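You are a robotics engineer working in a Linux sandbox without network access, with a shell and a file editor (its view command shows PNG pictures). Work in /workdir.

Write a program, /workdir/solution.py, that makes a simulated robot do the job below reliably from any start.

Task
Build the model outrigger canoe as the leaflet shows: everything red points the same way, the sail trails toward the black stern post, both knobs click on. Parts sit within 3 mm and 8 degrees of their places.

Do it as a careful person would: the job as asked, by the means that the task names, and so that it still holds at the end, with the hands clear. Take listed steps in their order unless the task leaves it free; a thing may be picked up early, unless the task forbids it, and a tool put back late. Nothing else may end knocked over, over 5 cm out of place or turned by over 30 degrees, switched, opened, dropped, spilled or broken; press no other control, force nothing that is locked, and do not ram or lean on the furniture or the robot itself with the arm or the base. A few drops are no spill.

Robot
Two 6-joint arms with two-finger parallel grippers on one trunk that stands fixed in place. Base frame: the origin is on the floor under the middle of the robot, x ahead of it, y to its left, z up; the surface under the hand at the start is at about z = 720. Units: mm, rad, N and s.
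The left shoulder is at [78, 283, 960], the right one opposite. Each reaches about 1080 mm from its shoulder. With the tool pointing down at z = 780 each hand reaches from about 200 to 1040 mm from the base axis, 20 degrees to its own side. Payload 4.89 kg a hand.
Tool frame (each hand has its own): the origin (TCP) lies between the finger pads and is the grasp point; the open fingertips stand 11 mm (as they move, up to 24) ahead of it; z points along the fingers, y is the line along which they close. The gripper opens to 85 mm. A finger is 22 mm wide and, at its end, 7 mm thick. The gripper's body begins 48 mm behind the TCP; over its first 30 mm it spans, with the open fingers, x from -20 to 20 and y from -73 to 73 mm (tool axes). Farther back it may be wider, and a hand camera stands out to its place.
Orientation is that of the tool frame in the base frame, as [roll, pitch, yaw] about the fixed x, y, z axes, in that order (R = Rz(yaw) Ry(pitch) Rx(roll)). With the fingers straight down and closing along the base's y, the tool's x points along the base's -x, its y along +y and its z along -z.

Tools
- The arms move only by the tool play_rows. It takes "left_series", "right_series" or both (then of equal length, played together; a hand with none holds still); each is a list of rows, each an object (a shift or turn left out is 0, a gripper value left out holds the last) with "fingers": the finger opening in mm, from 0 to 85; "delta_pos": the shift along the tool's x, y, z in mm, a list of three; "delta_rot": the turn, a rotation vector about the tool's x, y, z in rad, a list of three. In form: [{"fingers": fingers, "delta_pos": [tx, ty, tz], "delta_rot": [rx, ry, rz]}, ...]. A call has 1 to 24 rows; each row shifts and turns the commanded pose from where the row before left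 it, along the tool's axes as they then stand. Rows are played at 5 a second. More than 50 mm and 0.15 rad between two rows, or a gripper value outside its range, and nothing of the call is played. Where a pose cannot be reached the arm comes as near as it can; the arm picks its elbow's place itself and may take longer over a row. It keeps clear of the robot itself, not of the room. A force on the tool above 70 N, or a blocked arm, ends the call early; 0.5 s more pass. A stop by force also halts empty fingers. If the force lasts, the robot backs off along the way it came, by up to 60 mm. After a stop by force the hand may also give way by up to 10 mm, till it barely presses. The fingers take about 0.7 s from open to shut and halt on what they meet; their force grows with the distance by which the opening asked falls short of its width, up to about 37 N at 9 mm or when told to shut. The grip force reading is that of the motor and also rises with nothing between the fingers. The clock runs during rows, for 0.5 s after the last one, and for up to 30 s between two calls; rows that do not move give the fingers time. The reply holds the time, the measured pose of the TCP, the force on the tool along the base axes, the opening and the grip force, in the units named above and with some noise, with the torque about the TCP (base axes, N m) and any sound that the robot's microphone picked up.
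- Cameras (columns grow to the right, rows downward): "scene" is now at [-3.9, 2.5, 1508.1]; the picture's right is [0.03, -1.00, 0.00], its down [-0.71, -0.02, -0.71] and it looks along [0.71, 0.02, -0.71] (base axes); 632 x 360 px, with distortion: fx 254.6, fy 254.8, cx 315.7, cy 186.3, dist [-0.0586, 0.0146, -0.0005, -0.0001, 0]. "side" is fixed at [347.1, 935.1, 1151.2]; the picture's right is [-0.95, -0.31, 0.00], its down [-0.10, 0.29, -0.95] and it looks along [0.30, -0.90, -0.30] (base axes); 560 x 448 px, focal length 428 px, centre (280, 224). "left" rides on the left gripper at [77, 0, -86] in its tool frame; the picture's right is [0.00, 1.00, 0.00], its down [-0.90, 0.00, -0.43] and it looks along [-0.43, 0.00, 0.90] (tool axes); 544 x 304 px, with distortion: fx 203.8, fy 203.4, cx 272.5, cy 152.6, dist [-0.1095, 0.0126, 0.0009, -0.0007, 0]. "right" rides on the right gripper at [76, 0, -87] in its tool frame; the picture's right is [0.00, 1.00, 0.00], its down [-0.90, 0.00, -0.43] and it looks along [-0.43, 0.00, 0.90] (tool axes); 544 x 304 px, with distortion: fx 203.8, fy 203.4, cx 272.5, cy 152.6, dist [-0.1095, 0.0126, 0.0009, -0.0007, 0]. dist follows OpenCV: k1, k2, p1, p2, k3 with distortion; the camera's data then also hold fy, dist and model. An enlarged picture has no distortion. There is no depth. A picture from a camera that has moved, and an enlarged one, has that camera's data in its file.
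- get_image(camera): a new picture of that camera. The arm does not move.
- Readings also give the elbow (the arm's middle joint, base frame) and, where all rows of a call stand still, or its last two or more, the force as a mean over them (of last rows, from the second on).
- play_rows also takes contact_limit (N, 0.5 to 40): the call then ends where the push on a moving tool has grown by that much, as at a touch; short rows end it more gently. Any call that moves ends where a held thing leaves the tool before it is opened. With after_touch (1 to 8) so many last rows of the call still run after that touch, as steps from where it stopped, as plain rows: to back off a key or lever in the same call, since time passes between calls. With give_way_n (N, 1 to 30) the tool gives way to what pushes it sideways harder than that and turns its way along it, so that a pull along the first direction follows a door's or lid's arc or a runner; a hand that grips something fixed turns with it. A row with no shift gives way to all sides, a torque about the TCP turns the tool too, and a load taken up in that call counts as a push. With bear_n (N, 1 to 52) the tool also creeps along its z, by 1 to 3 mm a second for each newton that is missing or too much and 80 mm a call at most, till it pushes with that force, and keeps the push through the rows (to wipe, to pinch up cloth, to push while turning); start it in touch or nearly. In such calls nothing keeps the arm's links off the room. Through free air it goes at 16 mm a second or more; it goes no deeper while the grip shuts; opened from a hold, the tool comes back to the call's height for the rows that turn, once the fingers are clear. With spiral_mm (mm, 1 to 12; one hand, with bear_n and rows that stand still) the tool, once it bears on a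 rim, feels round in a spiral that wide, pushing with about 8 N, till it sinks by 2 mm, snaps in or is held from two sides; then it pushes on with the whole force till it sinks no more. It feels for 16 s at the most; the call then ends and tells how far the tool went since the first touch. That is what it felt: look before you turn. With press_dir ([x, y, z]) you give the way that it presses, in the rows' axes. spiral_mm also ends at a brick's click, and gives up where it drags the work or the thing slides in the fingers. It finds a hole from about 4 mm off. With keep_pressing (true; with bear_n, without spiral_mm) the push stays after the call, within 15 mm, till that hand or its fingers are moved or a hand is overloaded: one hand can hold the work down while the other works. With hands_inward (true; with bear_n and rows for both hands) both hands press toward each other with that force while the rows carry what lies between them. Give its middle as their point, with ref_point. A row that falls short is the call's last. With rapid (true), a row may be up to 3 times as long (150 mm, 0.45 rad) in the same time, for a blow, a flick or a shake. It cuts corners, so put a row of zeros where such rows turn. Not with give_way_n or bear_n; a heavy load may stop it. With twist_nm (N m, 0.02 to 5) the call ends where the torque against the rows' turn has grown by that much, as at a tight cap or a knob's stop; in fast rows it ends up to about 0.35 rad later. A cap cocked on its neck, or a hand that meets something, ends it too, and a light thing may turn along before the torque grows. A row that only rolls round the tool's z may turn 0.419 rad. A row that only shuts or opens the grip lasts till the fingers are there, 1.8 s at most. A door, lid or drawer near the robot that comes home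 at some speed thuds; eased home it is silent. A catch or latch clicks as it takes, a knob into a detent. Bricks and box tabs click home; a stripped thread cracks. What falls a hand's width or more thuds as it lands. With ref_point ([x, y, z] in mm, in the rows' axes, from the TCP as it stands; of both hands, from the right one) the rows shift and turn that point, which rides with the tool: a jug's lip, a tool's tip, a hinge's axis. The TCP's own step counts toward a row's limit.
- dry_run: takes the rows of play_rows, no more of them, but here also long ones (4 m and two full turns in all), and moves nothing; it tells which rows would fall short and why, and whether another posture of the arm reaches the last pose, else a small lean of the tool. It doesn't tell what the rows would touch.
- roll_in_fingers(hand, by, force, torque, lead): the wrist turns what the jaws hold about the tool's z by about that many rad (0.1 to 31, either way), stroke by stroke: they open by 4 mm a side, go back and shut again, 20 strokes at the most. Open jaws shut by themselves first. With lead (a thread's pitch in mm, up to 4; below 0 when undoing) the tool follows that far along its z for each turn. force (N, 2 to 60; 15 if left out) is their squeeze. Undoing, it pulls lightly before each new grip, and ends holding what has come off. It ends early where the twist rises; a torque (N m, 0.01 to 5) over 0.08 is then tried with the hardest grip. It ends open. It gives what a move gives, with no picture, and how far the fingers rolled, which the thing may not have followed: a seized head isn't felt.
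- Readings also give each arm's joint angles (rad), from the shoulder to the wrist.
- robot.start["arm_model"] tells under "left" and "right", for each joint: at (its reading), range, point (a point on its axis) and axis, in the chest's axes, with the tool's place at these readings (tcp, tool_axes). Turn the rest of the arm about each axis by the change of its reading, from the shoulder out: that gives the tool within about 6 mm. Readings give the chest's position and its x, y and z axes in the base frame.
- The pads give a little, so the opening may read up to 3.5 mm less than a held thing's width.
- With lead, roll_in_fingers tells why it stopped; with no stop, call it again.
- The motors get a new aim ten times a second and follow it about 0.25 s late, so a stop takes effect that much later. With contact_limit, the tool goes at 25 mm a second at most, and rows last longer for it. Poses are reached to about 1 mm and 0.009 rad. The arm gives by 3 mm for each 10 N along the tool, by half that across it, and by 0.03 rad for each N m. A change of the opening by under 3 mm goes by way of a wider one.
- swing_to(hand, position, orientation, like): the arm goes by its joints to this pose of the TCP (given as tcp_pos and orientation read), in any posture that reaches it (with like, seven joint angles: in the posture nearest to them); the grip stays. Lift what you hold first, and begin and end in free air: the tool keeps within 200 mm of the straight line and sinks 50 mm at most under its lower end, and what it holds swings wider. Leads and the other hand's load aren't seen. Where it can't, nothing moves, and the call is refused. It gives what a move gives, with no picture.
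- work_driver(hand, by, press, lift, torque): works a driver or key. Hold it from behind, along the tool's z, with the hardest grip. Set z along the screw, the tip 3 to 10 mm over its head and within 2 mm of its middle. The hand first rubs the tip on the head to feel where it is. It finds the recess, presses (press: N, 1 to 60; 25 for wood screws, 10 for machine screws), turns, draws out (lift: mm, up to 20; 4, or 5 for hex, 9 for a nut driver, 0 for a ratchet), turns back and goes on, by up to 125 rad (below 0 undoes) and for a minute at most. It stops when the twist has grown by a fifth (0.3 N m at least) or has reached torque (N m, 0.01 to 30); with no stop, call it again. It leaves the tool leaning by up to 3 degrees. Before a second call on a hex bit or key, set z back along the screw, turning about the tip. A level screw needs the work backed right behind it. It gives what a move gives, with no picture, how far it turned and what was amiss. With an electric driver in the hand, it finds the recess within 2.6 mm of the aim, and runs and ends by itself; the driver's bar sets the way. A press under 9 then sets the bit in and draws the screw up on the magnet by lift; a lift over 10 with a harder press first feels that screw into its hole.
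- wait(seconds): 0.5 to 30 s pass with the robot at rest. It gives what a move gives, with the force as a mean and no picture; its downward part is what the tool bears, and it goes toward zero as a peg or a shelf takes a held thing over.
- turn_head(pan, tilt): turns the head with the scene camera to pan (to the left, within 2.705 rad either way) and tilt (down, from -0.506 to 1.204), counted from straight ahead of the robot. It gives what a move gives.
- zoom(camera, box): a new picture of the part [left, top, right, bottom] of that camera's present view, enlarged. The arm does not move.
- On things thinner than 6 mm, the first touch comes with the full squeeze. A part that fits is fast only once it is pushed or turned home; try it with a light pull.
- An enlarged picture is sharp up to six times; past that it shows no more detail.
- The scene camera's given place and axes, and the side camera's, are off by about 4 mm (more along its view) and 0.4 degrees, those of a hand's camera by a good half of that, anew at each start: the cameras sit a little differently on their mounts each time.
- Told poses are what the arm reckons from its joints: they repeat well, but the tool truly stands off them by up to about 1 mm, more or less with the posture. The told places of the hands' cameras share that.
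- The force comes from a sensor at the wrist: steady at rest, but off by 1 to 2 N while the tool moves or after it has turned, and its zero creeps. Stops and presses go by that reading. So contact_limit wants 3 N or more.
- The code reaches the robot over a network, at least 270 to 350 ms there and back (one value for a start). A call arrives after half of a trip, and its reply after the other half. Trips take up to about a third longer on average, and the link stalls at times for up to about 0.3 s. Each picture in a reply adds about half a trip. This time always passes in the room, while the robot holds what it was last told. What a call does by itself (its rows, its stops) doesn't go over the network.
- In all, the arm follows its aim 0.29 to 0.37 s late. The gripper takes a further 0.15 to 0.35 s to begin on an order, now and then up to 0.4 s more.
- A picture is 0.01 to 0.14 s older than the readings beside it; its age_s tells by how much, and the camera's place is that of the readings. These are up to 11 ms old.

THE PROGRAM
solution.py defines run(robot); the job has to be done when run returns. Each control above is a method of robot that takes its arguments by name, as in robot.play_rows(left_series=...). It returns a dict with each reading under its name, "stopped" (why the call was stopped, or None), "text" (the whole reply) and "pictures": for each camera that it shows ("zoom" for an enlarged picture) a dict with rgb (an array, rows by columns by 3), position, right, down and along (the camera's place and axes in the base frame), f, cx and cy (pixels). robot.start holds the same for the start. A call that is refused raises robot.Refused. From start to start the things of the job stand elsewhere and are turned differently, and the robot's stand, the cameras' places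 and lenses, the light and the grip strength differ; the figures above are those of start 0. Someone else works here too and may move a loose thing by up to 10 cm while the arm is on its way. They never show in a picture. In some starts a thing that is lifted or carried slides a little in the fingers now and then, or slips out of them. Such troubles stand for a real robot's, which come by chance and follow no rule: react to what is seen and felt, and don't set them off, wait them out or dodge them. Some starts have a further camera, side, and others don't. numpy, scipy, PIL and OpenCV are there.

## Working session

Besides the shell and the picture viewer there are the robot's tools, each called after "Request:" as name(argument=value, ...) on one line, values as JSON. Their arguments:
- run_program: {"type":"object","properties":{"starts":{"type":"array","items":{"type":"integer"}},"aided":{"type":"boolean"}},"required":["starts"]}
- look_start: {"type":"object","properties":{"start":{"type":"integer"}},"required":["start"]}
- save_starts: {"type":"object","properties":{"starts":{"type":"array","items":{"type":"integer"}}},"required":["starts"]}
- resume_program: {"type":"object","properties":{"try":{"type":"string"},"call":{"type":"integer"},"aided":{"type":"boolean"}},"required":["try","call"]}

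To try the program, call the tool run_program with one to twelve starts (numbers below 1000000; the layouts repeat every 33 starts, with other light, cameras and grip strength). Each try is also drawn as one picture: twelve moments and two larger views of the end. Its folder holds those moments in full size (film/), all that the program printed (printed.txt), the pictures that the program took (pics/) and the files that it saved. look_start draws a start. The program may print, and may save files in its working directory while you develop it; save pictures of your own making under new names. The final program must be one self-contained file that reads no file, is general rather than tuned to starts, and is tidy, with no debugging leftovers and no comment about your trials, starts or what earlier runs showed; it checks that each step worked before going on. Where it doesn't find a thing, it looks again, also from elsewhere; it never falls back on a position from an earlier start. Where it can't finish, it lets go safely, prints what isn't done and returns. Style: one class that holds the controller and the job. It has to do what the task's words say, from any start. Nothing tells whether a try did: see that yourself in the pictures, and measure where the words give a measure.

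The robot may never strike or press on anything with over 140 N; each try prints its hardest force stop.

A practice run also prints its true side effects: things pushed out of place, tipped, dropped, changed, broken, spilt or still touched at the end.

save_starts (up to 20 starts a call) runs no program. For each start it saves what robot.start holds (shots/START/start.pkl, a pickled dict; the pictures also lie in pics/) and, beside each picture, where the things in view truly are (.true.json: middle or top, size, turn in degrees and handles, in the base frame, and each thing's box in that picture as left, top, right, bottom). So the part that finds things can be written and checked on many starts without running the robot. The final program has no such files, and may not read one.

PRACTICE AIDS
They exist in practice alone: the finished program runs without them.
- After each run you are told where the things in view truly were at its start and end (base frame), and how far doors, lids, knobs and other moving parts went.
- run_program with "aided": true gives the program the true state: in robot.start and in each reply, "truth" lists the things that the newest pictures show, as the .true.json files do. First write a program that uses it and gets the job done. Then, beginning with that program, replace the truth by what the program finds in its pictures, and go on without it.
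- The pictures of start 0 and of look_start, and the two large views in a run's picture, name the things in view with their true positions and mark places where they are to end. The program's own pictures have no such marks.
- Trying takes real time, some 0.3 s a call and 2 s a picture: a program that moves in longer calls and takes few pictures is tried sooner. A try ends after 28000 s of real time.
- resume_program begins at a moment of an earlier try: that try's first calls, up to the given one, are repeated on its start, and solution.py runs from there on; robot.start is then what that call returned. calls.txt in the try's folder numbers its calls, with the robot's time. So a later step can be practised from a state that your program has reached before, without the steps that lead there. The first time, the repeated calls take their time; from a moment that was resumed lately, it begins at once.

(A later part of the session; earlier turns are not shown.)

```bash
cd /workdir && ls runs | grep -E "start(26|59|92|125|158)$"; ls runs/031_start158 runs/031_start158/film; ls runs/031_start158/pics | wc -l; cat src/00_head.py
```

```text
022_start26
023_start26
023_start59
031_start158
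runs/031_start158:
calls.txt
film
film.png
pics
printed.txt
solution.py

runs/031_start158/film:
00_0s.png
01_60s.png
02_106s.png
03_204s.png
04_318s.png
05_446s.png
06_715s.png
07_891s.png
08_1049s.png
09_1238s.png
10_1397s.png
11_1676s.png
458
"""Builds the model outrigger canoe with two arms, in the order of the leaflet.

Colour proposes where the parts lie; fitting the edges of their shapes to the pictures confirms
and measures them. A planner picks grips that reach and keep clear of everything seen, and sets
a part down or hands it over where one grip will not do. Each part is measured in the fingers,
lined up over its pegs or hole, lowered by feel and looked at afterwards.

Units are mm, rad and N. A pose is a 4 x 4 matrix, in the base frame unless said otherwise.
"""

from functools import lru_cache
from itertools import combinations_with_replacement, product
from types import SimpleNamespace

import cv2
import numpy as np
from numpy.linalg import inv, norm
from scipy import ndimage
from scipy.sparse.csgraph import dijkstra
from scipy.spatial import ConvexHull
from scipy.spatial.distance import cdist
from scipy.spatial.transform import Rotation

X, Y, Z = np.eye(3)
SIDE = {"left": 1, "right": -1}
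OTHER = {"left": "right", "right": "left"}


# ---------------------------------------------------------------- geometry

def unit(vector):
    return vector / np.maximum(norm(vector, axis=-1, keepdims=True), 1e-9)


def ramp(value, low, high):
    return np.clip((value - low) / (high - low), 0, 1)


def frame(shift=(0, 0, 0), turn=(0, 0, 0)):
    pose = np.eye(4)
    pose[:3, :3] = cv2.Rodrigues(np.array(turn, float))[0]
    pose[:3, 3] = shift
    return pose


def axes_frame(origin, y, z):
    """The pose with this z axis whose y axis comes nearest to y."""
    pose = frame(origin)
    x = unit(np.cross(y, z))
    pose[:3, :3] = np.c_[x, np.cross(unit(z), x), unit(z)]
    return pose


def apply(pose, points):
    return np.asarray(points, float) @ pose[:3, :3].T + pose[:3, 3]


def turn_of(pose):
    return Rotation.from_matrix(pose[:3, :3]).as_rotvec()


def spins(count):
    return [frame(turn=Z * 2 * np.pi * k / count) for k in range(count)]


def ring(centre, radius):
    return np.array([centre + radius * spin[:3, 0] for spin in spins(12)])


def solid(colour, points):
    """A convex piece of a shape, with its face planes and its edges."""
    points = np.array(points, float)
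    hull = ConvexHull(points)
    planes, face = np.unique(hull.equations.round(5), axis=0, return_inverse=True)
    face = face.ravel()
    links = np.array([(corners[k - 1], corners[k - 2], face[i], face[near[k]])
                      for i, (corners, near) in enumerate(zip(hull.simplices, hull.neighbors))
                      for k in range(3) if face[i] < face[near[k]]])
    bend = (planes[links[:, 2], :3] * planes[links[:, 3], :3]).sum(1)
    return SimpleNamespace(colour=colour, points=points[hull.vertices], planes=planes,
                           edges=points[links[:, :2]], faces=links[:, 2:], sharp=bend < 0.55,
                           low=points.min(0), high=points.max(0))


def box(colour, xs, ys, zs):
    return solid(colour, list(product(xs, ys, zs)))


def rounded_box(colour, middle, halves, radius):
    corner = np.array(halves) - radius + radius * unit(np.array(list(product((0.0, 1.0), repeat=3))))
    return solid(colour, np.concatenate([middle + corner * signs for signs in product((1, -1), repeat=3)]))


def plate(colour, outline, ys):
    return solid(colour, [(x, y, z) for x, z in outline for y in ys])


def lathe(colour, profile, x=0, y=0):
    angles = np.arange(20) * np.pi / 10
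    return solid(colour, [(x + r * np.cos(a), y + r * np.sin(a), z)
                          for r, z in profile for a in angles])


def peg(x, y, z, radius, height):
    shoulder = z + height - np.sign(height) * 0.6 * radius
    return lathe(PALE, [(radius, z), (radius, shoulder), (0.68 * radius, z + height)], x, y)


def hole(x, y, zs, radius):
    return lathe(BLACK, [(radius, zs[0] - 0.03), (radius, zs[1] + 0.03)], x, y)


def recess(xs, ys, z):
    return box(BLACK, xs, ys, (z - 3, z + 0.03))


def boat(colour, deck, stations):
    """A hull, the same fore and aft, from (x, half beam, keel height) at its stations."""
    return solid(colour, [(fore * x, side * beam * share, keel + (deck - keel) * level)
                          for x, beam, keel in stations for fore in (1, -1) for side in (1, -1)
                          for share, level in ((1, 1), (0.97, 0.5), (0.7, 0))])


def spar(start, end, radius):
    across = np.cross(unit(np.array([end[0] - start[0], 0.0, end[1] - start[1]])), Y)
    return solid(BROWN, [np.array([x, 0, z]) + radius * (across * np.cos(a) + Y * np.sin(a))
                         for x, z in (start, end) for a in np.arange(12) * np.pi / 6])


def tenon(colour):
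    return solid(colour, [*product((-8, 8), (-3, 3), (0, -10.6)),
                          *product((-6.9, 6.9), (-1.9, 1.9), [-12])])


def corners_of(shape):
    return np.concatenate([piece.points for piece in shape])


def middle_of(shape):
    corners = corners_of(shape)
    return (corners.min(0) + corners.max(0)) / 2


def fingertip(width):
    """How far the fingertips stand ahead of the TCP at this opening."""
    return np.sqrt(57.5 ** 2 - (width / 2 - 5.6) ** 2) - 33.0


@lru_cache(maxsize=None)
def finger_shape(width):
    """The two pads, followed by a generous outline of the links that carry them."""
    tip, half = fingertip(width), width / 2
    arc = [(side * (6 + 5 * np.cos(a)), tip - 5 + 5 * np.sin(a))
           for a in np.linspace(0, np.pi / 2, 6) for side in (1, -1)]
    outline = arc + [(11, tip - 37), (-11, tip - 37)]
    shape = [plate(PAD, outline, (side * (half + 0.1), side * (half + 6.7))) for side in (1, -1)]
    for side in (1, -1):
        links = [(half, tip - 36), (half + 33, tip - 42), (72, -80), (4, -80), (half, tip - 50)]
        shape += [box(UNSEEN, (-8, 8), (side * (half + 6), side * (half + 16)), (tip - 40, tip - 14)),
                  solid(UNSEEN, [(x, side * y, z) for y, z in links for x in (-21, 21)])]
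    return shape + [box(UNSEEN, (-21, 21), (-40, 40), (-80, -47)),
                    box(UNSEEN, (-42, 42), (-42, 42), (-300, -80))]


# ---------------------------------------------------------------- the kit

TABLE, PALE, RED, BROWN, DARK, BLACK, PAD, PAPER, UNSEEN = range(9)
# Lightness, yellowness and redness of each of these, counted from the table's.
TINT = np.array([(0, 0, 0), (0.2, 0.38, 0.13), (-0.7, 0.6, 1.4), (-1.2, 0.5, 0.55), (-1.3, -0.12, 0.1),
                 (-2.4, -0.1, 0), (-1.6, -0.15, 0), (0.1, -0.1, 0), (0, 0, 0)])
# How far a pale, red, brown or dark pixel (rows) speaks for a surface of these colours (columns).
LOOKS_LIKE = np.array([(1, 0, 0.2, 0), (0.2, 1, 0.7, 0), (0.3, 0.7, 1, 0), (0, 0, 0, 1)])

# The canoe's frame: x toward the bow, y away from the float, z up from the table.
DECK, CHOCK, FLOAT_Y, BOOM_X, SLOT_X, MAST_X, SEAT_X = 68, 24, -115, 70, 150, 26, -26
MAST_FOOT, MAST_LENGTH, SAIL_FOOT = 44, 105, 117
HULL = [
    boat(BROWN, DECK, [(0, 26, 21), (60, 25.1, 21), (120, 19.9, 23), (164, 11.1, 33), (190, 3.5, 50)]),
    box(DARK, (-125, 125), (-145, 45), (0, 12)),
    solid(RED, [(x, y, z) for x, y in ((125.5, -16), (125.5, 16), (137.5, 0)) for z in (DECK - 1, DECK + 0.1)]),
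    recess((-59, 11), (-19, 19), DECK), recess((41, 59), (-19, 19), DECK),
    hole(MAST_X, 0, (DECK - 3, DECK), 5.25),
    *[piece for end in (1, -1) for piece in (
        recess((end * 83, end * 121), (-12, 12), DECK),
        recess((end * SLOT_X - 8.3, end * SLOT_X + 8.3), (-3.3, 3.3), DECK),
        box(DARK, (end * BOOM_X - 8, end * BOOM_X + 8), (FLOAT_Y - 11, FLOAT_Y + 11), (9, CHOCK)),
        peg(end * BOOM_X, 0, DECK, 3, 21), peg(end * BOOM_X, FLOAT_Y, CHOCK, 3, 8),
        peg(SEAT_X, end * 22.5, DECK, 2, 11))]]
BLOCK = [box(DARK, (-65, 65), (-135, 135), (0, 22)), recess((-38.5, -21.5), (-8.6, -1.4), 22),
         hole(-35, -110, (19, 22), 3.7), hole(35, -110, (19, 22), 3.7),
         hole(0, -60, (19, 22), 5.6), peg(40, 110, 22, 4.6, 30)]
IN_BLOCK = [("mast", frame((0, -60, 5))), ("stern post", frame((30, 50, 22))),
            ("sail", frame((40, 110, 22), Y * -0.035)), ("prow board", frame((-30, -5, 22))),
            ("strut", frame((-35, -110, 33))), ("strut", frame((35, -110, 33)))]
LEAN = frame(turn=X * -0.474)
LEAFLET = [plate(PAPER, [(-210, 0), (210, 0), (210, 2), (-210, 2)], (3, 193)),
           *[solid(colour, apply(LEAN, list(product(*spans)))) for colour, *spans in (
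               (PAPER, (-210, 210), (0, 3), (0, 297)), (BLACK, (92, 164), (-0.1, 2), (14, 76)),
               *[(DARK, (-201, 201), (-0.1, 2), (z - 0.5, z + 0.5)) for z in (9, 94, 179, 264)],
               *[(DARK, (x - 0.5, x + 0.5), (-0.1, 2), (94, 264)) for x in (-201, -100, 0, 100, 201)])]]
RACK = [box(BLACK, (-55, 55), (-110, 110), (0, 24))]
FIXTURES = {"hull": HULL, "block": BLOCK, "leaflet": LEAFLET, "rack": RACK}
CLEAR_FIT = {"hull": 0.4, "block": 0.5, "leaflet": 0.35, "rack": 0.6}
BESIDE = {"block": ((-410, -210), (-240, 120)), "leaflet": ((-120, 90), (130, 180)),
          "rack": ((440, -130), (610, 40))}
# Places where a fallen part may lean against something.
NOOKS = [*[("hull", (x, y, 25)) for x, y in product((-130, 130), (20, -120))],
         *[("block", (0, y, 25)) for y in (-80, 80)], *[("leaflet", (x, -20, 25)) for x in (-110, 110)]]
WORK_AREA = np.array([(-478, -430), (560, 352)])
# Room that is left to the railing behind the table and to the kit that the rack belongs to.
KEEP_OUT = {"hull": [box(UNSEEN, (-900, 1400), (385, 600), (0, 450))],
            "rack": [box(UNSEEN, (-50, 170), (-105, 105), (0, 75)),
                     box(UNSEEN, (85, 180), (-140, 140), (0, 30)),
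                     box(UNSEEN, (175, 800), (-140, 440), (0, 210)),
                     box(UNSEEN, (80, 800), (150, 440), (0, 270))]}

SAIL_CURVE = [(-8, 24), (-44, 34), (-74, 70), (-86, 122), (-81, 178), (-65, 228)]
SHAPES = {
    "float": [boat(PALE, 22, [(0, 12.6, 0), (40, 12.2, 0), (80, 10, 0), (110, 6.2, 3), (135, 2, 11)]),
              solid(RED, [(x, y, z) for x, y in ((85, -8.8), (85, 8.8), (130, 0)) for z in (21, 22.1)]),
              hole(-90, 0, (0, 22), 3.25), hole(50, 0, (0, 22), 3.25)],
    "strut": [lathe(BROWN, [(7.15, -11), (7.15, 11)]),
              peg(0, 0, 10, 3, 13), peg(0, 0, -10, 3, -13)],
    "boom": [box(PALE, (-7, 7), (-77.5, 77.5), (-5, 5)),
             *[piece for end in (1, -1) for piece in (
                 box(BROWN, (-7.1, 7.1), (end * 35.8, end * 44.8), (-5.1, 5.1)),
                 hole(0, end * 57.5, (-5, 5), 3.4))]],
    "knob": [lathe(BROWN, [(9.5, 0), (9.5, 14.5), (8, 15.8), (2, 17)]), hole(0, 0, (0, 3), 3.3)],
    "seat": [box(PALE, (-15, 15), (-31, 31), (-4.5, 4.5)),
             hole(0, -22.5, (-4.5, 4.5), 2.6), hole(0, 22.5, (-4.5, 4.5), 2.6)],
    "stern post": [plate(BLACK, [(-30, 0), (12.5, 0), (14, 10), (-12, 30), (-36, 30)], (-5.3, 5.3)),
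                   plate(BLACK, [(-36, 30), (-12, 30), (-26, 75), (-40, 75)], (-4.8, 4.8)),
                   rounded_box(BLACK, (-33, 0, 80), (11, 7, 6), 3), tenon(PALE)],
    "prow board": [plate(RED, [(-13.6, 0), (36.4, 0), (62.4, 14), (62.4, 18), (-13.6, 13)], (-6, 6)),
                   lathe(RED, [(5.2, 12), (5.7, 16), (4.8, 22)], 0.4),
                   lathe(RED, [(4.8, 22), (6.3, 27), (6.3, 31), (5, 33)], 0.4), tenon(PALE)],
    "mast": [lathe(PALE, [(3.8, 0), (5.1, 2.3), (5.1, 102.7), (3.8, 105)])],
    "sail": [lathe(BROWN, [(9, 0), (9, 33), (6.5, 38.5)]), spar((0, 38), (0, 210), 3.3),
             *[spar(a, b, 2.2) for a, b in zip(SAIL_CURVE, SAIL_CURVE[1:])],
             plate(PALE, [(0, 41), *SAIL_CURVE[1:5], (0, 200)], (-0.5, 0.5))],
}


def kind_of(name, count, same, rests, floor, depth, holds):
    """A kind of part.

    same: the turns that leave it as it is; rests: the turns in which it can lie on a table;
    floor: the height on it that fingers must stay above when it is in place; depth: how far it
    slides home; holds: (closing axis, width, middle, half sizes, demerit) of faces to grip.
    """
    shape, resting = SHAPES[name], []
    for turn in rests:
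        pose = frame(turn=turn) @ frame(-middle_of(shape))
        resting.append(frame(-Z * apply(pose, corners_of(shape))[:, 2].min()) @ pose)
    return SimpleNamespace(name=name, count=count, shape=shape, same=np.array(same), rests=resting,
                           usual=1 if name in ("float", "boom", "seat", "knob") else 2,
                           floor=floor, depth=depth, holds=holds)


def sighting(kind, pose, belief=0.7, plain=False):
    """A part that is thought to lie at a pose; unless that is plain, it is examined before it is gripped."""
    return SimpleNamespace(kind=kind, pose=pose, belief=belief, plain=plain)


def centre_of(part):
    return apply(part.pose, middle_of(part.kind.shape))


LEVEL, QUARTER, HALF = np.zeros(3), np.pi / 2, np.pi
EITHER_END = [spin @ frame(turn=turn) for turn in (LEVEL, X * HALF) for spin in spins(24)]
SQUARE_TURNS = np.array([frame(turn=turn) @ spin for spin in spins(4) for turn in (
    LEVEL, X * HALF, X * QUARTER, X * -QUARTER, Y * QUARTER, Y * -QUARTER)])
BY_TENON = (X, 16, (0, 0, -14), (3, 9), 6)
KINDS = {kind.name: kind for kind in (
    kind_of("float", 1, spins(1), [LEVEL, X * 1.5, X * -1.5, X * HALF], 0, 8,
            [(Y, width, (x, 0, 16), (11, 6), demerit) for x, width, demerit in (
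                (-10, 25, 0), (-50, 24, 0.7), (40, 24, 0.7), (-85, 20, 2.5), (85, 20, 2.5),
                (-112, 14, 4.5), (112, 14, 4.5))]
            + [(Z, 22, (x, 0, 11), (11, 8), demerit) for x, demerit in ((-10, 0.5), (-80, 3), (80, 3))]),
    kind_of("strut", 2, EITHER_END, [LEVEL, Y * QUARTER], -11, 12,
            [(Y, 15, (0, 0, 0), (2, 10), 0), (Z, 46, (0, 0, 0), (2, 2), 2), (Y, 6, (0, 0, 25), (3, 9), 5)]),
    kind_of("boom", 2, spins(2), [LEVEL, Y * QUARTER], -5, 21,
            [(X, 14, (0, y, 0), (11, 5), abs(y) / 40) for y in (0, -24, 24, -60, 60)]
            + [(Z, 10, (0, 0, 0), (7, 11), 0.5)]),
    kind_of("knob", 2, spins(24), [LEVEL, Y * QUARTER, X * HALF], 0, 11,
            [(Y, 19, (0, 0, 7), (2, 6.5), 0), (Z, 17, (0, 0, 8.5), (5, 5), 2)]),
    kind_of("seat", 1, spins(2), [LEVEL, Y * QUARTER], -4.5, 11,
            [(X, 30, (0, y, 0), (11, 4.5), abs(y) / 20) for y in (0, -19, 19)]
            + [(Y, 62, (0, 0, 0), (11, 4.5), 0.3), (Z, 9, (0, 0, 0), (15, 11), 1)]),
    kind_of("stern post", 1, spins(1), [X * QUARTER, X * -QUARTER, Y * -1.39, Y * 2.03], 0, 12,
            [(Y, 14, (-33, 0, 80), (10, 5), 0.2), (Y, 12, (-10, 0, 12), (14, 10), 0),
             (X, 22, (-33, 0, 80), (6, 5), 1), (unit(X + Z / 5), 22.5, (-26.5, 0, 42), (8, 4.8), 3), BY_TENON]),
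    kind_of("prow board", 1, spins(1), [X * QUARTER, X * -QUARTER, Y * 0.39, (3.12, 0, -0.4)], 0, 12,
            [(Y, 12, (20, 0, 8), (11, 7), 0.3), (Y, 12.5, (-3, 0, 7), (10, 6), 0),
             (Z, 17, (28, 0, 8), (10, 6), 1.2), (X, 76, (24, 0, 12), (6, 6), 4),
             (X, 12.5, (0, 0, 29), (2, 3), 6), BY_TENON]),
    kind_of("mast", 1, [frame(Z * 52.5) @ turn @ frame(Z * -52.5) for turn in EITHER_END],
            [Y * QUARTER], 40, DECK - MAST_FOOT,
            [(Y, 10, (0, 0, 90), (2, 12), 0), (Y, 10, (0, 0, 55), (2, 12), 0.5)]),
    kind_of("sail", 1, spins(1), [X * 1.6, X * -1.6], 0, MAST_FOOT + MAST_LENGTH - SAIL_FOOT,
            [(unit(Y + X * aslant), 18, (0, 0, 18), (4, 14), abs(aslant) / 5)
             for aslant in np.tan(np.radians((0, -30, 30, -60, 60)))]
            + [(unit(Y + X * aslant), 6.6, (0, 0, z), (2, 10), 2.5 + z / 100 + abs(aslant))
               for z, aslant in ((70, 0), (135, 0), (199, 0), (199, -0.45), (199, 0.45))]
            + [(X, 18, (0, 0, 6), (7, 10), 1), (unit(X - 0.32 * Z), 4.4, (-69, 0, 215.5), (11, 0.4), 6)]))}

STEPS = [("float", (20, FLOAT_Y, CHOCK)),
         *[("strut", (x, FLOAT_Y, DECK - 11)) for x in (BOOM_X, -BOOM_X)],
         *[("boom", (x, FLOAT_Y / 2, DECK + 5)) for x in (-BOOM_X, BOOM_X)],
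         *[("knob", (x, 0, DECK + 10)) for x in (-BOOM_X, BOOM_X)],
         ("seat", (SEAT_X, 0, DECK + 4.5)),
         ("prow board", (SLOT_X, 0, DECK)), ("stern post", (-SLOT_X, 0, DECK)),
         ("mast", (MAST_X, 0, MAST_FOOT)), ("sail", (MAST_X, 0, SAIL_FOOT))]
# For each step, the earlier steps whose parts carry its own.
CARRIERS = {1: [0], 2: [0], 3: [0, 2], 4: [0, 1], 5: [0, 2, 3], 6: [0, 1, 4], 11: [10]}
SNAP = 5.3      # how far a knob stands proud until it clicks on


def sag_of(kind):
    """Once let go, the sail leans as far as the play of its socket and of the mast allows."""
    return frame((-2.6, 0, 0), Y * -0.087) if kind.name == "sail" else np.eye(4)


def step_of(name):
    return [kind for kind, _ in STEPS].index(name)


# ---------------------------------------------------------------- the arms

UPPER_ARM, FOREARM, WRIST_ASIDE, WRIST_AHEAD, TOOL_LENGTH = 425, 392, 134, 100, 242
JOINT_LOW = np.array([-1.5, -0.35, 0.2, 0.6, 0.3, -2.98])
JOINT_HIGH = np.array([1.3, 1.85, 2.7, 4.6, 2.84, 2.98])
JOINT_COST = np.array([2.2, 2.2, 1.5, 1, 1, 0.8])
ROOMY = 14      # a gap that counts as wide
BACK_OFF = 40   # how far a hand stands back from a grip, along its fingers
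LIFT = 45       # how far a part is lifted before it is carried
HOVER = 30      # how far above its pegs or hole it arrives
SURE = 0.5      # the belief above which a sighting counts as sure
SQUEEZE = 14    # how much narrower than a part the fingers are told to shut
TRIES = 6       # how often a step is begun before it is given up
DETOUR = 7      # how awkward it is to change grips, or to turn a part by gripping it


def arm_root(hand):
    return np.array([60.0, 420 * SIDE[hand], 960])


def arm_frames(hand, joints):
    """The tool poses for rows of joint angles, and balls (centres, radii) around the links."""
    side = SIDE[hand]
    pan, lift, elbow, pitch, lean, roll = np.atleast_2d(joints).T[:, :, None]
    out = X * np.cos(pan) - Y * side * np.sin(pan)
    across = np.cross(Z, out)
    root = arm_root(hand) + 0 * out
    bend = root + UPPER_ARM * (out * np.sin(lift) + Z * np.cos(lift))
    cuff = bend + FOREARM * (out * np.sin(lift + elbow) + Z * np.cos(lift + elbow))
    ahead = out * np.cos(lift + elbow - pitch) - Z * np.sin(lift + elbow - pitch)
    aside = -side * across * WRIST_ASIDE
    wrist = cuff + aside + WRIST_AHEAD * ahead
    z = np.cross(across, ahead) * np.sin(lean) - side * across * np.cos(lean)
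    x = side * np.cross(z, ahead) * np.sin(roll) - ahead * np.cos(roll)
    tools = np.tile(np.eye(4), (len(z), 1, 1))
    tools[:, :3] = np.stack([x, np.cross(z, x), z, wrist + TOOL_LENGTH * z], 2)
    links = [(root + aside, bend + aside, 6, 80), (bend + aside, bend, 3, 80), (bend, cuff, 10, 60),
             (cuff - 0.15 * aside, cuff + aside, 5, 56), (cuff + aside - 20 * ahead, wrist, 4, 55),
             (wrist - 20 * z, wrist + 85 * z, 4, 53)]
    centres = np.concatenate([np.linspace(a, b, count, axis=1) for a, b, count, _ in links], 1)
    return tools, centres, np.concatenate([[radius] * count for _, _, count, radius in links])


def joints_for(hand, tools):
    """The elbow-up joint angles for tool poses, and whether they lie within the joints' range."""
    side, tools = SIDE[hand], np.reshape(tools, (-1, 4, 4))
    x, z = tools[:, :3, 0], tools[:, :3, 2]
    wrist = tools[:, :3, 3] - TOOL_LENGTH * z - arm_root(hand)
    heading = np.arctan2(wrist[:, 1], wrist[:, 0]) + side * np.arcsin(
        WRIST_ASIDE / np.maximum(norm(wrist[:, :2], axis=1), WRIST_ASIDE))
    out = np.c_[np.cos(heading), np.sin(heading), 0 * heading]
    across = np.cross(Z, out)
    ahead = unit(np.cross(z, across))
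    cuff = wrist - WRIST_AHEAD * ahead
    far, high = (cuff * out).sum(1), cuff[:, 2]
    elbow = np.arccos(np.clip((far ** 2 + high ** 2 - UPPER_ARM ** 2 - FOREARM ** 2)
                              / (2 * UPPER_ARM * FOREARM), -1, 1))
    lift = np.arctan2(far, high) - np.arctan2(FOREARM * np.sin(elbow), UPPER_ARM + FOREARM * np.cos(elbow))
    joints = np.c_[-side * heading, lift, elbow,
                   lift + elbow + np.arctan2(ahead[:, 2], (ahead * out).sum(1)),
                   np.arccos(np.clip(-side * (z * across).sum(1), -1, 1)),
                   np.arctan2(side * (x * np.cross(z, ahead)).sum(1), -(x * ahead).sum(1))]
    return joints, ((joints > JOINT_LOW) & (joints < JOINT_HIGH)).all(1)


@lru_cache(maxsize=None)
def hand_balls(width):
    """Balls (x, y, z, radius) around the gripper and its camera, with a margin, in the tool frame."""
    tip, half = fingertip(width), width / 2
    finger = [(x, half + y, tip - 0.5, 1.5) for x in (-10.5, 10.5) for y in (0.5, 6.3)]
    finger += [(x, half + 3.4, tip - back, 4.6) for x in (-7.6, 0, 7.6) for back in (3.6, 10, 17, 24, 32)]
    finger += [(0, half + 8, tip - back, 9) for back in (23, 33)]
    finger += [(x, half + y, tip - back, 12) for x in (-6, 6) for y, back in ((11, 45), (24, 51))]
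    finger += [(x, (half + 21) / 2, (tip - 122) / 2, 13) for x in (-12, 12)]
    finger += [(0, half / 2 + 41, tip - 68, 16), (0, 58, -64 - half / 2, 17)]
    body = [(0, y, -68, 25) for y in (-18, 0, 18)]
    body += [(0, 0, -105, 47), (0, 0, -135, 49), (-45, 0, -100, 28), (55, 0, -112, 15), (82, 0, -98, 27)]
    return np.r_[finger, np.array(finger) * (1, -1, 1, 1), body]


@lru_cache(maxsize=None)
def part_balls(name):
    """Balls (x, y, z, radius) that cover a part."""
    balls = []
    for piece in SHAPES[name]:
        counts = np.ceil((piece.high - piece.low) / 15).astype(int)
        cell = (piece.high - piece.low) / counts
        centres = piece.low + (np.array(list(np.ndindex(*counts))) + 0.5) * cell
        outside = (centres @ piece.planes[:, :3].T + piece.planes[:, 3]).max(1)
        balls += [(*centre, norm(cell) / 2) for centre in centres[outside < norm(cell) / 2]]
    return np.array(balls)


@lru_cache(maxsize=None)
def marks_of(name):
    """Points just under a part's surface, counted from its middle, and their colours."""
    random, shape = np.random.default_rng(0), SHAPES[name]
    points, colours = [], []
    for piece in shape:
        if piece.colour != BLACK or shape[0].colour == BLACK:
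            inner = random.dirichlet(np.full(len(piece.points), 1.5 / len(piece.points)), 200) @ piece.points
            points += list(inner - np.clip(inner - piece.points.mean(0), -0.8, 0.8))
            colours += [piece.colour] * len(inner)
    points, chosen = np.array(points), [len(points) - 1]
    while len(chosen) < 48:
        chosen.append(cdist(points, points[chosen]).min(1).argmax())
    return points[chosen] - middle_of(shape), np.array(colours)[chosen]


def carried(tools, balls):
    """Where tool-frame balls are at each of these tool poses."""
    return balls[:, :3] @ tools[:, :3, :3].transpose(0, 2, 1) + tools[:, None, :3, 3]


def gap_to_bodies(centres, radii, bodies, gaps):
    """Narrows each gap to the distance between its set of balls and the (shape, pose) bodies."""
    gaps, count = np.minimum(gaps, ROOMY), centres.shape[1]
    live = np.flatnonzero(gaps > -ROOMY)
    points, radii, owner = centres[live].reshape(-1, 3), np.tile(radii, len(live)), np.repeat(live, count)
    for shape, pose in bodies:
        corners, near = apply(pose, corners_of(shape)), np.arange(len(points))
        for axis in (2, 1, 0):
            low, high = corners[:, axis].min(), corners[:, axis].max()
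            near = near[abs(points[near, axis] - (low + high) / 2) < (high - low) / 2 + radii[near] + ROOMY]
        if not len(near):
            continue
        local = apply(inv(pose), points[near])
        for piece in shape:
            rough = norm(local - np.clip(local, piece.low, piece.high), axis=1)
            close = np.flatnonzero(rough - radii[near] < gaps[owner[near]])
            exact = (local[close] @ piece.planes[:, :3].T + piece.planes[:, 3]).max(1)
            np.minimum.at(gaps, owner[near[close]], np.maximum(rough[close], exact) - radii[near[close]])
    return gaps


def gap_to_balls(centres, radii, others, other_radii):
    gaps = (cdist(centres.reshape(-1, 3), others) - other_radii).min(1)
    return (gaps.reshape(centres.shape[:2]) - radii).min(1)


def gap_to_own_arm(hand, joints, kind, poses, gaps):
    """Narrows each gap to the distance between the arm in one posture and a part at one pose, less a margin."""
    _, centres, radii = arm_frames(hand, joints)
    centres = (centres - poses[:, None, :3, 3]) @ poses[:, :3, :3]
    return gap_to_bodies(centres, radii + ROOMY, [(kind.shape, np.eye(4))], gaps)


def headings(kind, pose, count):
    """Turns about the vertical in which to try a part; one will do for an upright round one."""
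    return np.arange(1 if len(kind.same) > 2 and abs(pose[2, 2]) > 0.9 else count) * 2 * np.pi / count


def clears(name, grips, widths):
    """Whether the open hand can move in to each of these grips without touching the part."""
    free = np.ones(len(grips), bool)
    for width, back in product(set(widths), (0, 12, 25)):
        rows, balls = widths == width, hand_balls(opening_for(width))
        free[rows] &= gap_to_bodies(carried(grips[rows] @ frame(-Z * back), balls), balls[:, 3],
                                    [(SHAPES[name], np.eye(4))], np.ones(rows.sum())) > 0
    return free


def cheapest(costs, widths):
    """The indices of up to forty cheap grips, with the different widths taking turns."""
    ranks = ((costs < costs[:, None]) & (widths == widths[:, None])).sum(1)
    return np.argsort(costs + ranks / 4)[:40]


def opening_for(width):
    return min(float(width) + 10, 85.0)


@lru_cache(maxsize=None)
def grips_of(name):
    """Ways to grip a part: tool poses in its frame, widths, demerits, and which are square-on.

    For each direction of approach, the pads are placed to cover the most of the faces while
    they keep above one or two of the surfaces that the part may lie or be mounted on.
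    """
    kind, grips = KINDS[name], {}
    floors = np.array([rest[2] for rest in kind.rests] + [(0, 0, 1, -kind.floor)])
    shifts = np.array(list(product(np.arange(-12, 12.1, 1.5), np.arange(-6, 14.1, 0.5))))
    for number, (axis, width, middle, (half_a, half_b), demerit) in enumerate(kind.holds):
        a, b = (np.cross(Y, axis), Y) if axis[2] else (np.cross(Z, axis), Z)
        face = np.array([u * half_a * a + v * half_b * b for u, v in product(np.linspace(-1, 1, 9), repeat=2)])
        options = []
        for degrees in range(0, 360, 10):
            ahead = a * np.sin(np.radians(degrees)) - b * np.cos(np.radians(degrees))
            aside = np.cross(axis, ahead)
            behind = shifts[:, 1:] - face @ ahead
            inside = np.clip(np.minimum(11 - abs(face @ aside - shifts[:, :1]), behind) / 2 + 0.5, 0, 1)
            cover = (inside * np.clip((22 - behind) / 4, -1, 1)).mean(1) - shifts ** 2 @ (0.003, 0.0002)
            tips = middle + shifts[:, :1] * aside + shifts[:, 1:] * ahead
            sweep = 11 * abs(floors[:, :3] @ aside) + (opening_for(width) / 2 + 7) * abs(floors[:, :3] @ axis)
            above = (tips @ floors[:, :3].T + floors[:, 3] - sweep > 1.7) & (floors[:, :3] @ ahead < -0.1)
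            above = np.c_[above, np.full(len(tips), degrees % 90 == 0)]
            for i, j in combinations_with_replacement(range(above.shape[1]), 2):
                allowed = cover * (above[:, i] & above[:, j])
                options.append((allowed.max(), degrees, allowed.argmax(), tips[allowed.argmax()], ahead))
        for (cover, degrees, index, tip, ahead), flip in product(options, (1, -1)):
            if cover > 0.14:
                pose = axes_frame(tip - fingertip(width) * ahead, flip * axis, ahead)
                grips[number, degrees, index, flip] = (
                    pose, width, demerit + 4 * (1 - cover) ** 2, degrees % 30 == 0)
    poses, widths, demerits, plain = map(np.array, zip(*grips.values()))
    free = clears(name, poses, widths)
    return SimpleNamespace(poses=poses[free], widths=widths[free], demerits=demerits[free], plain=plain[free])
```

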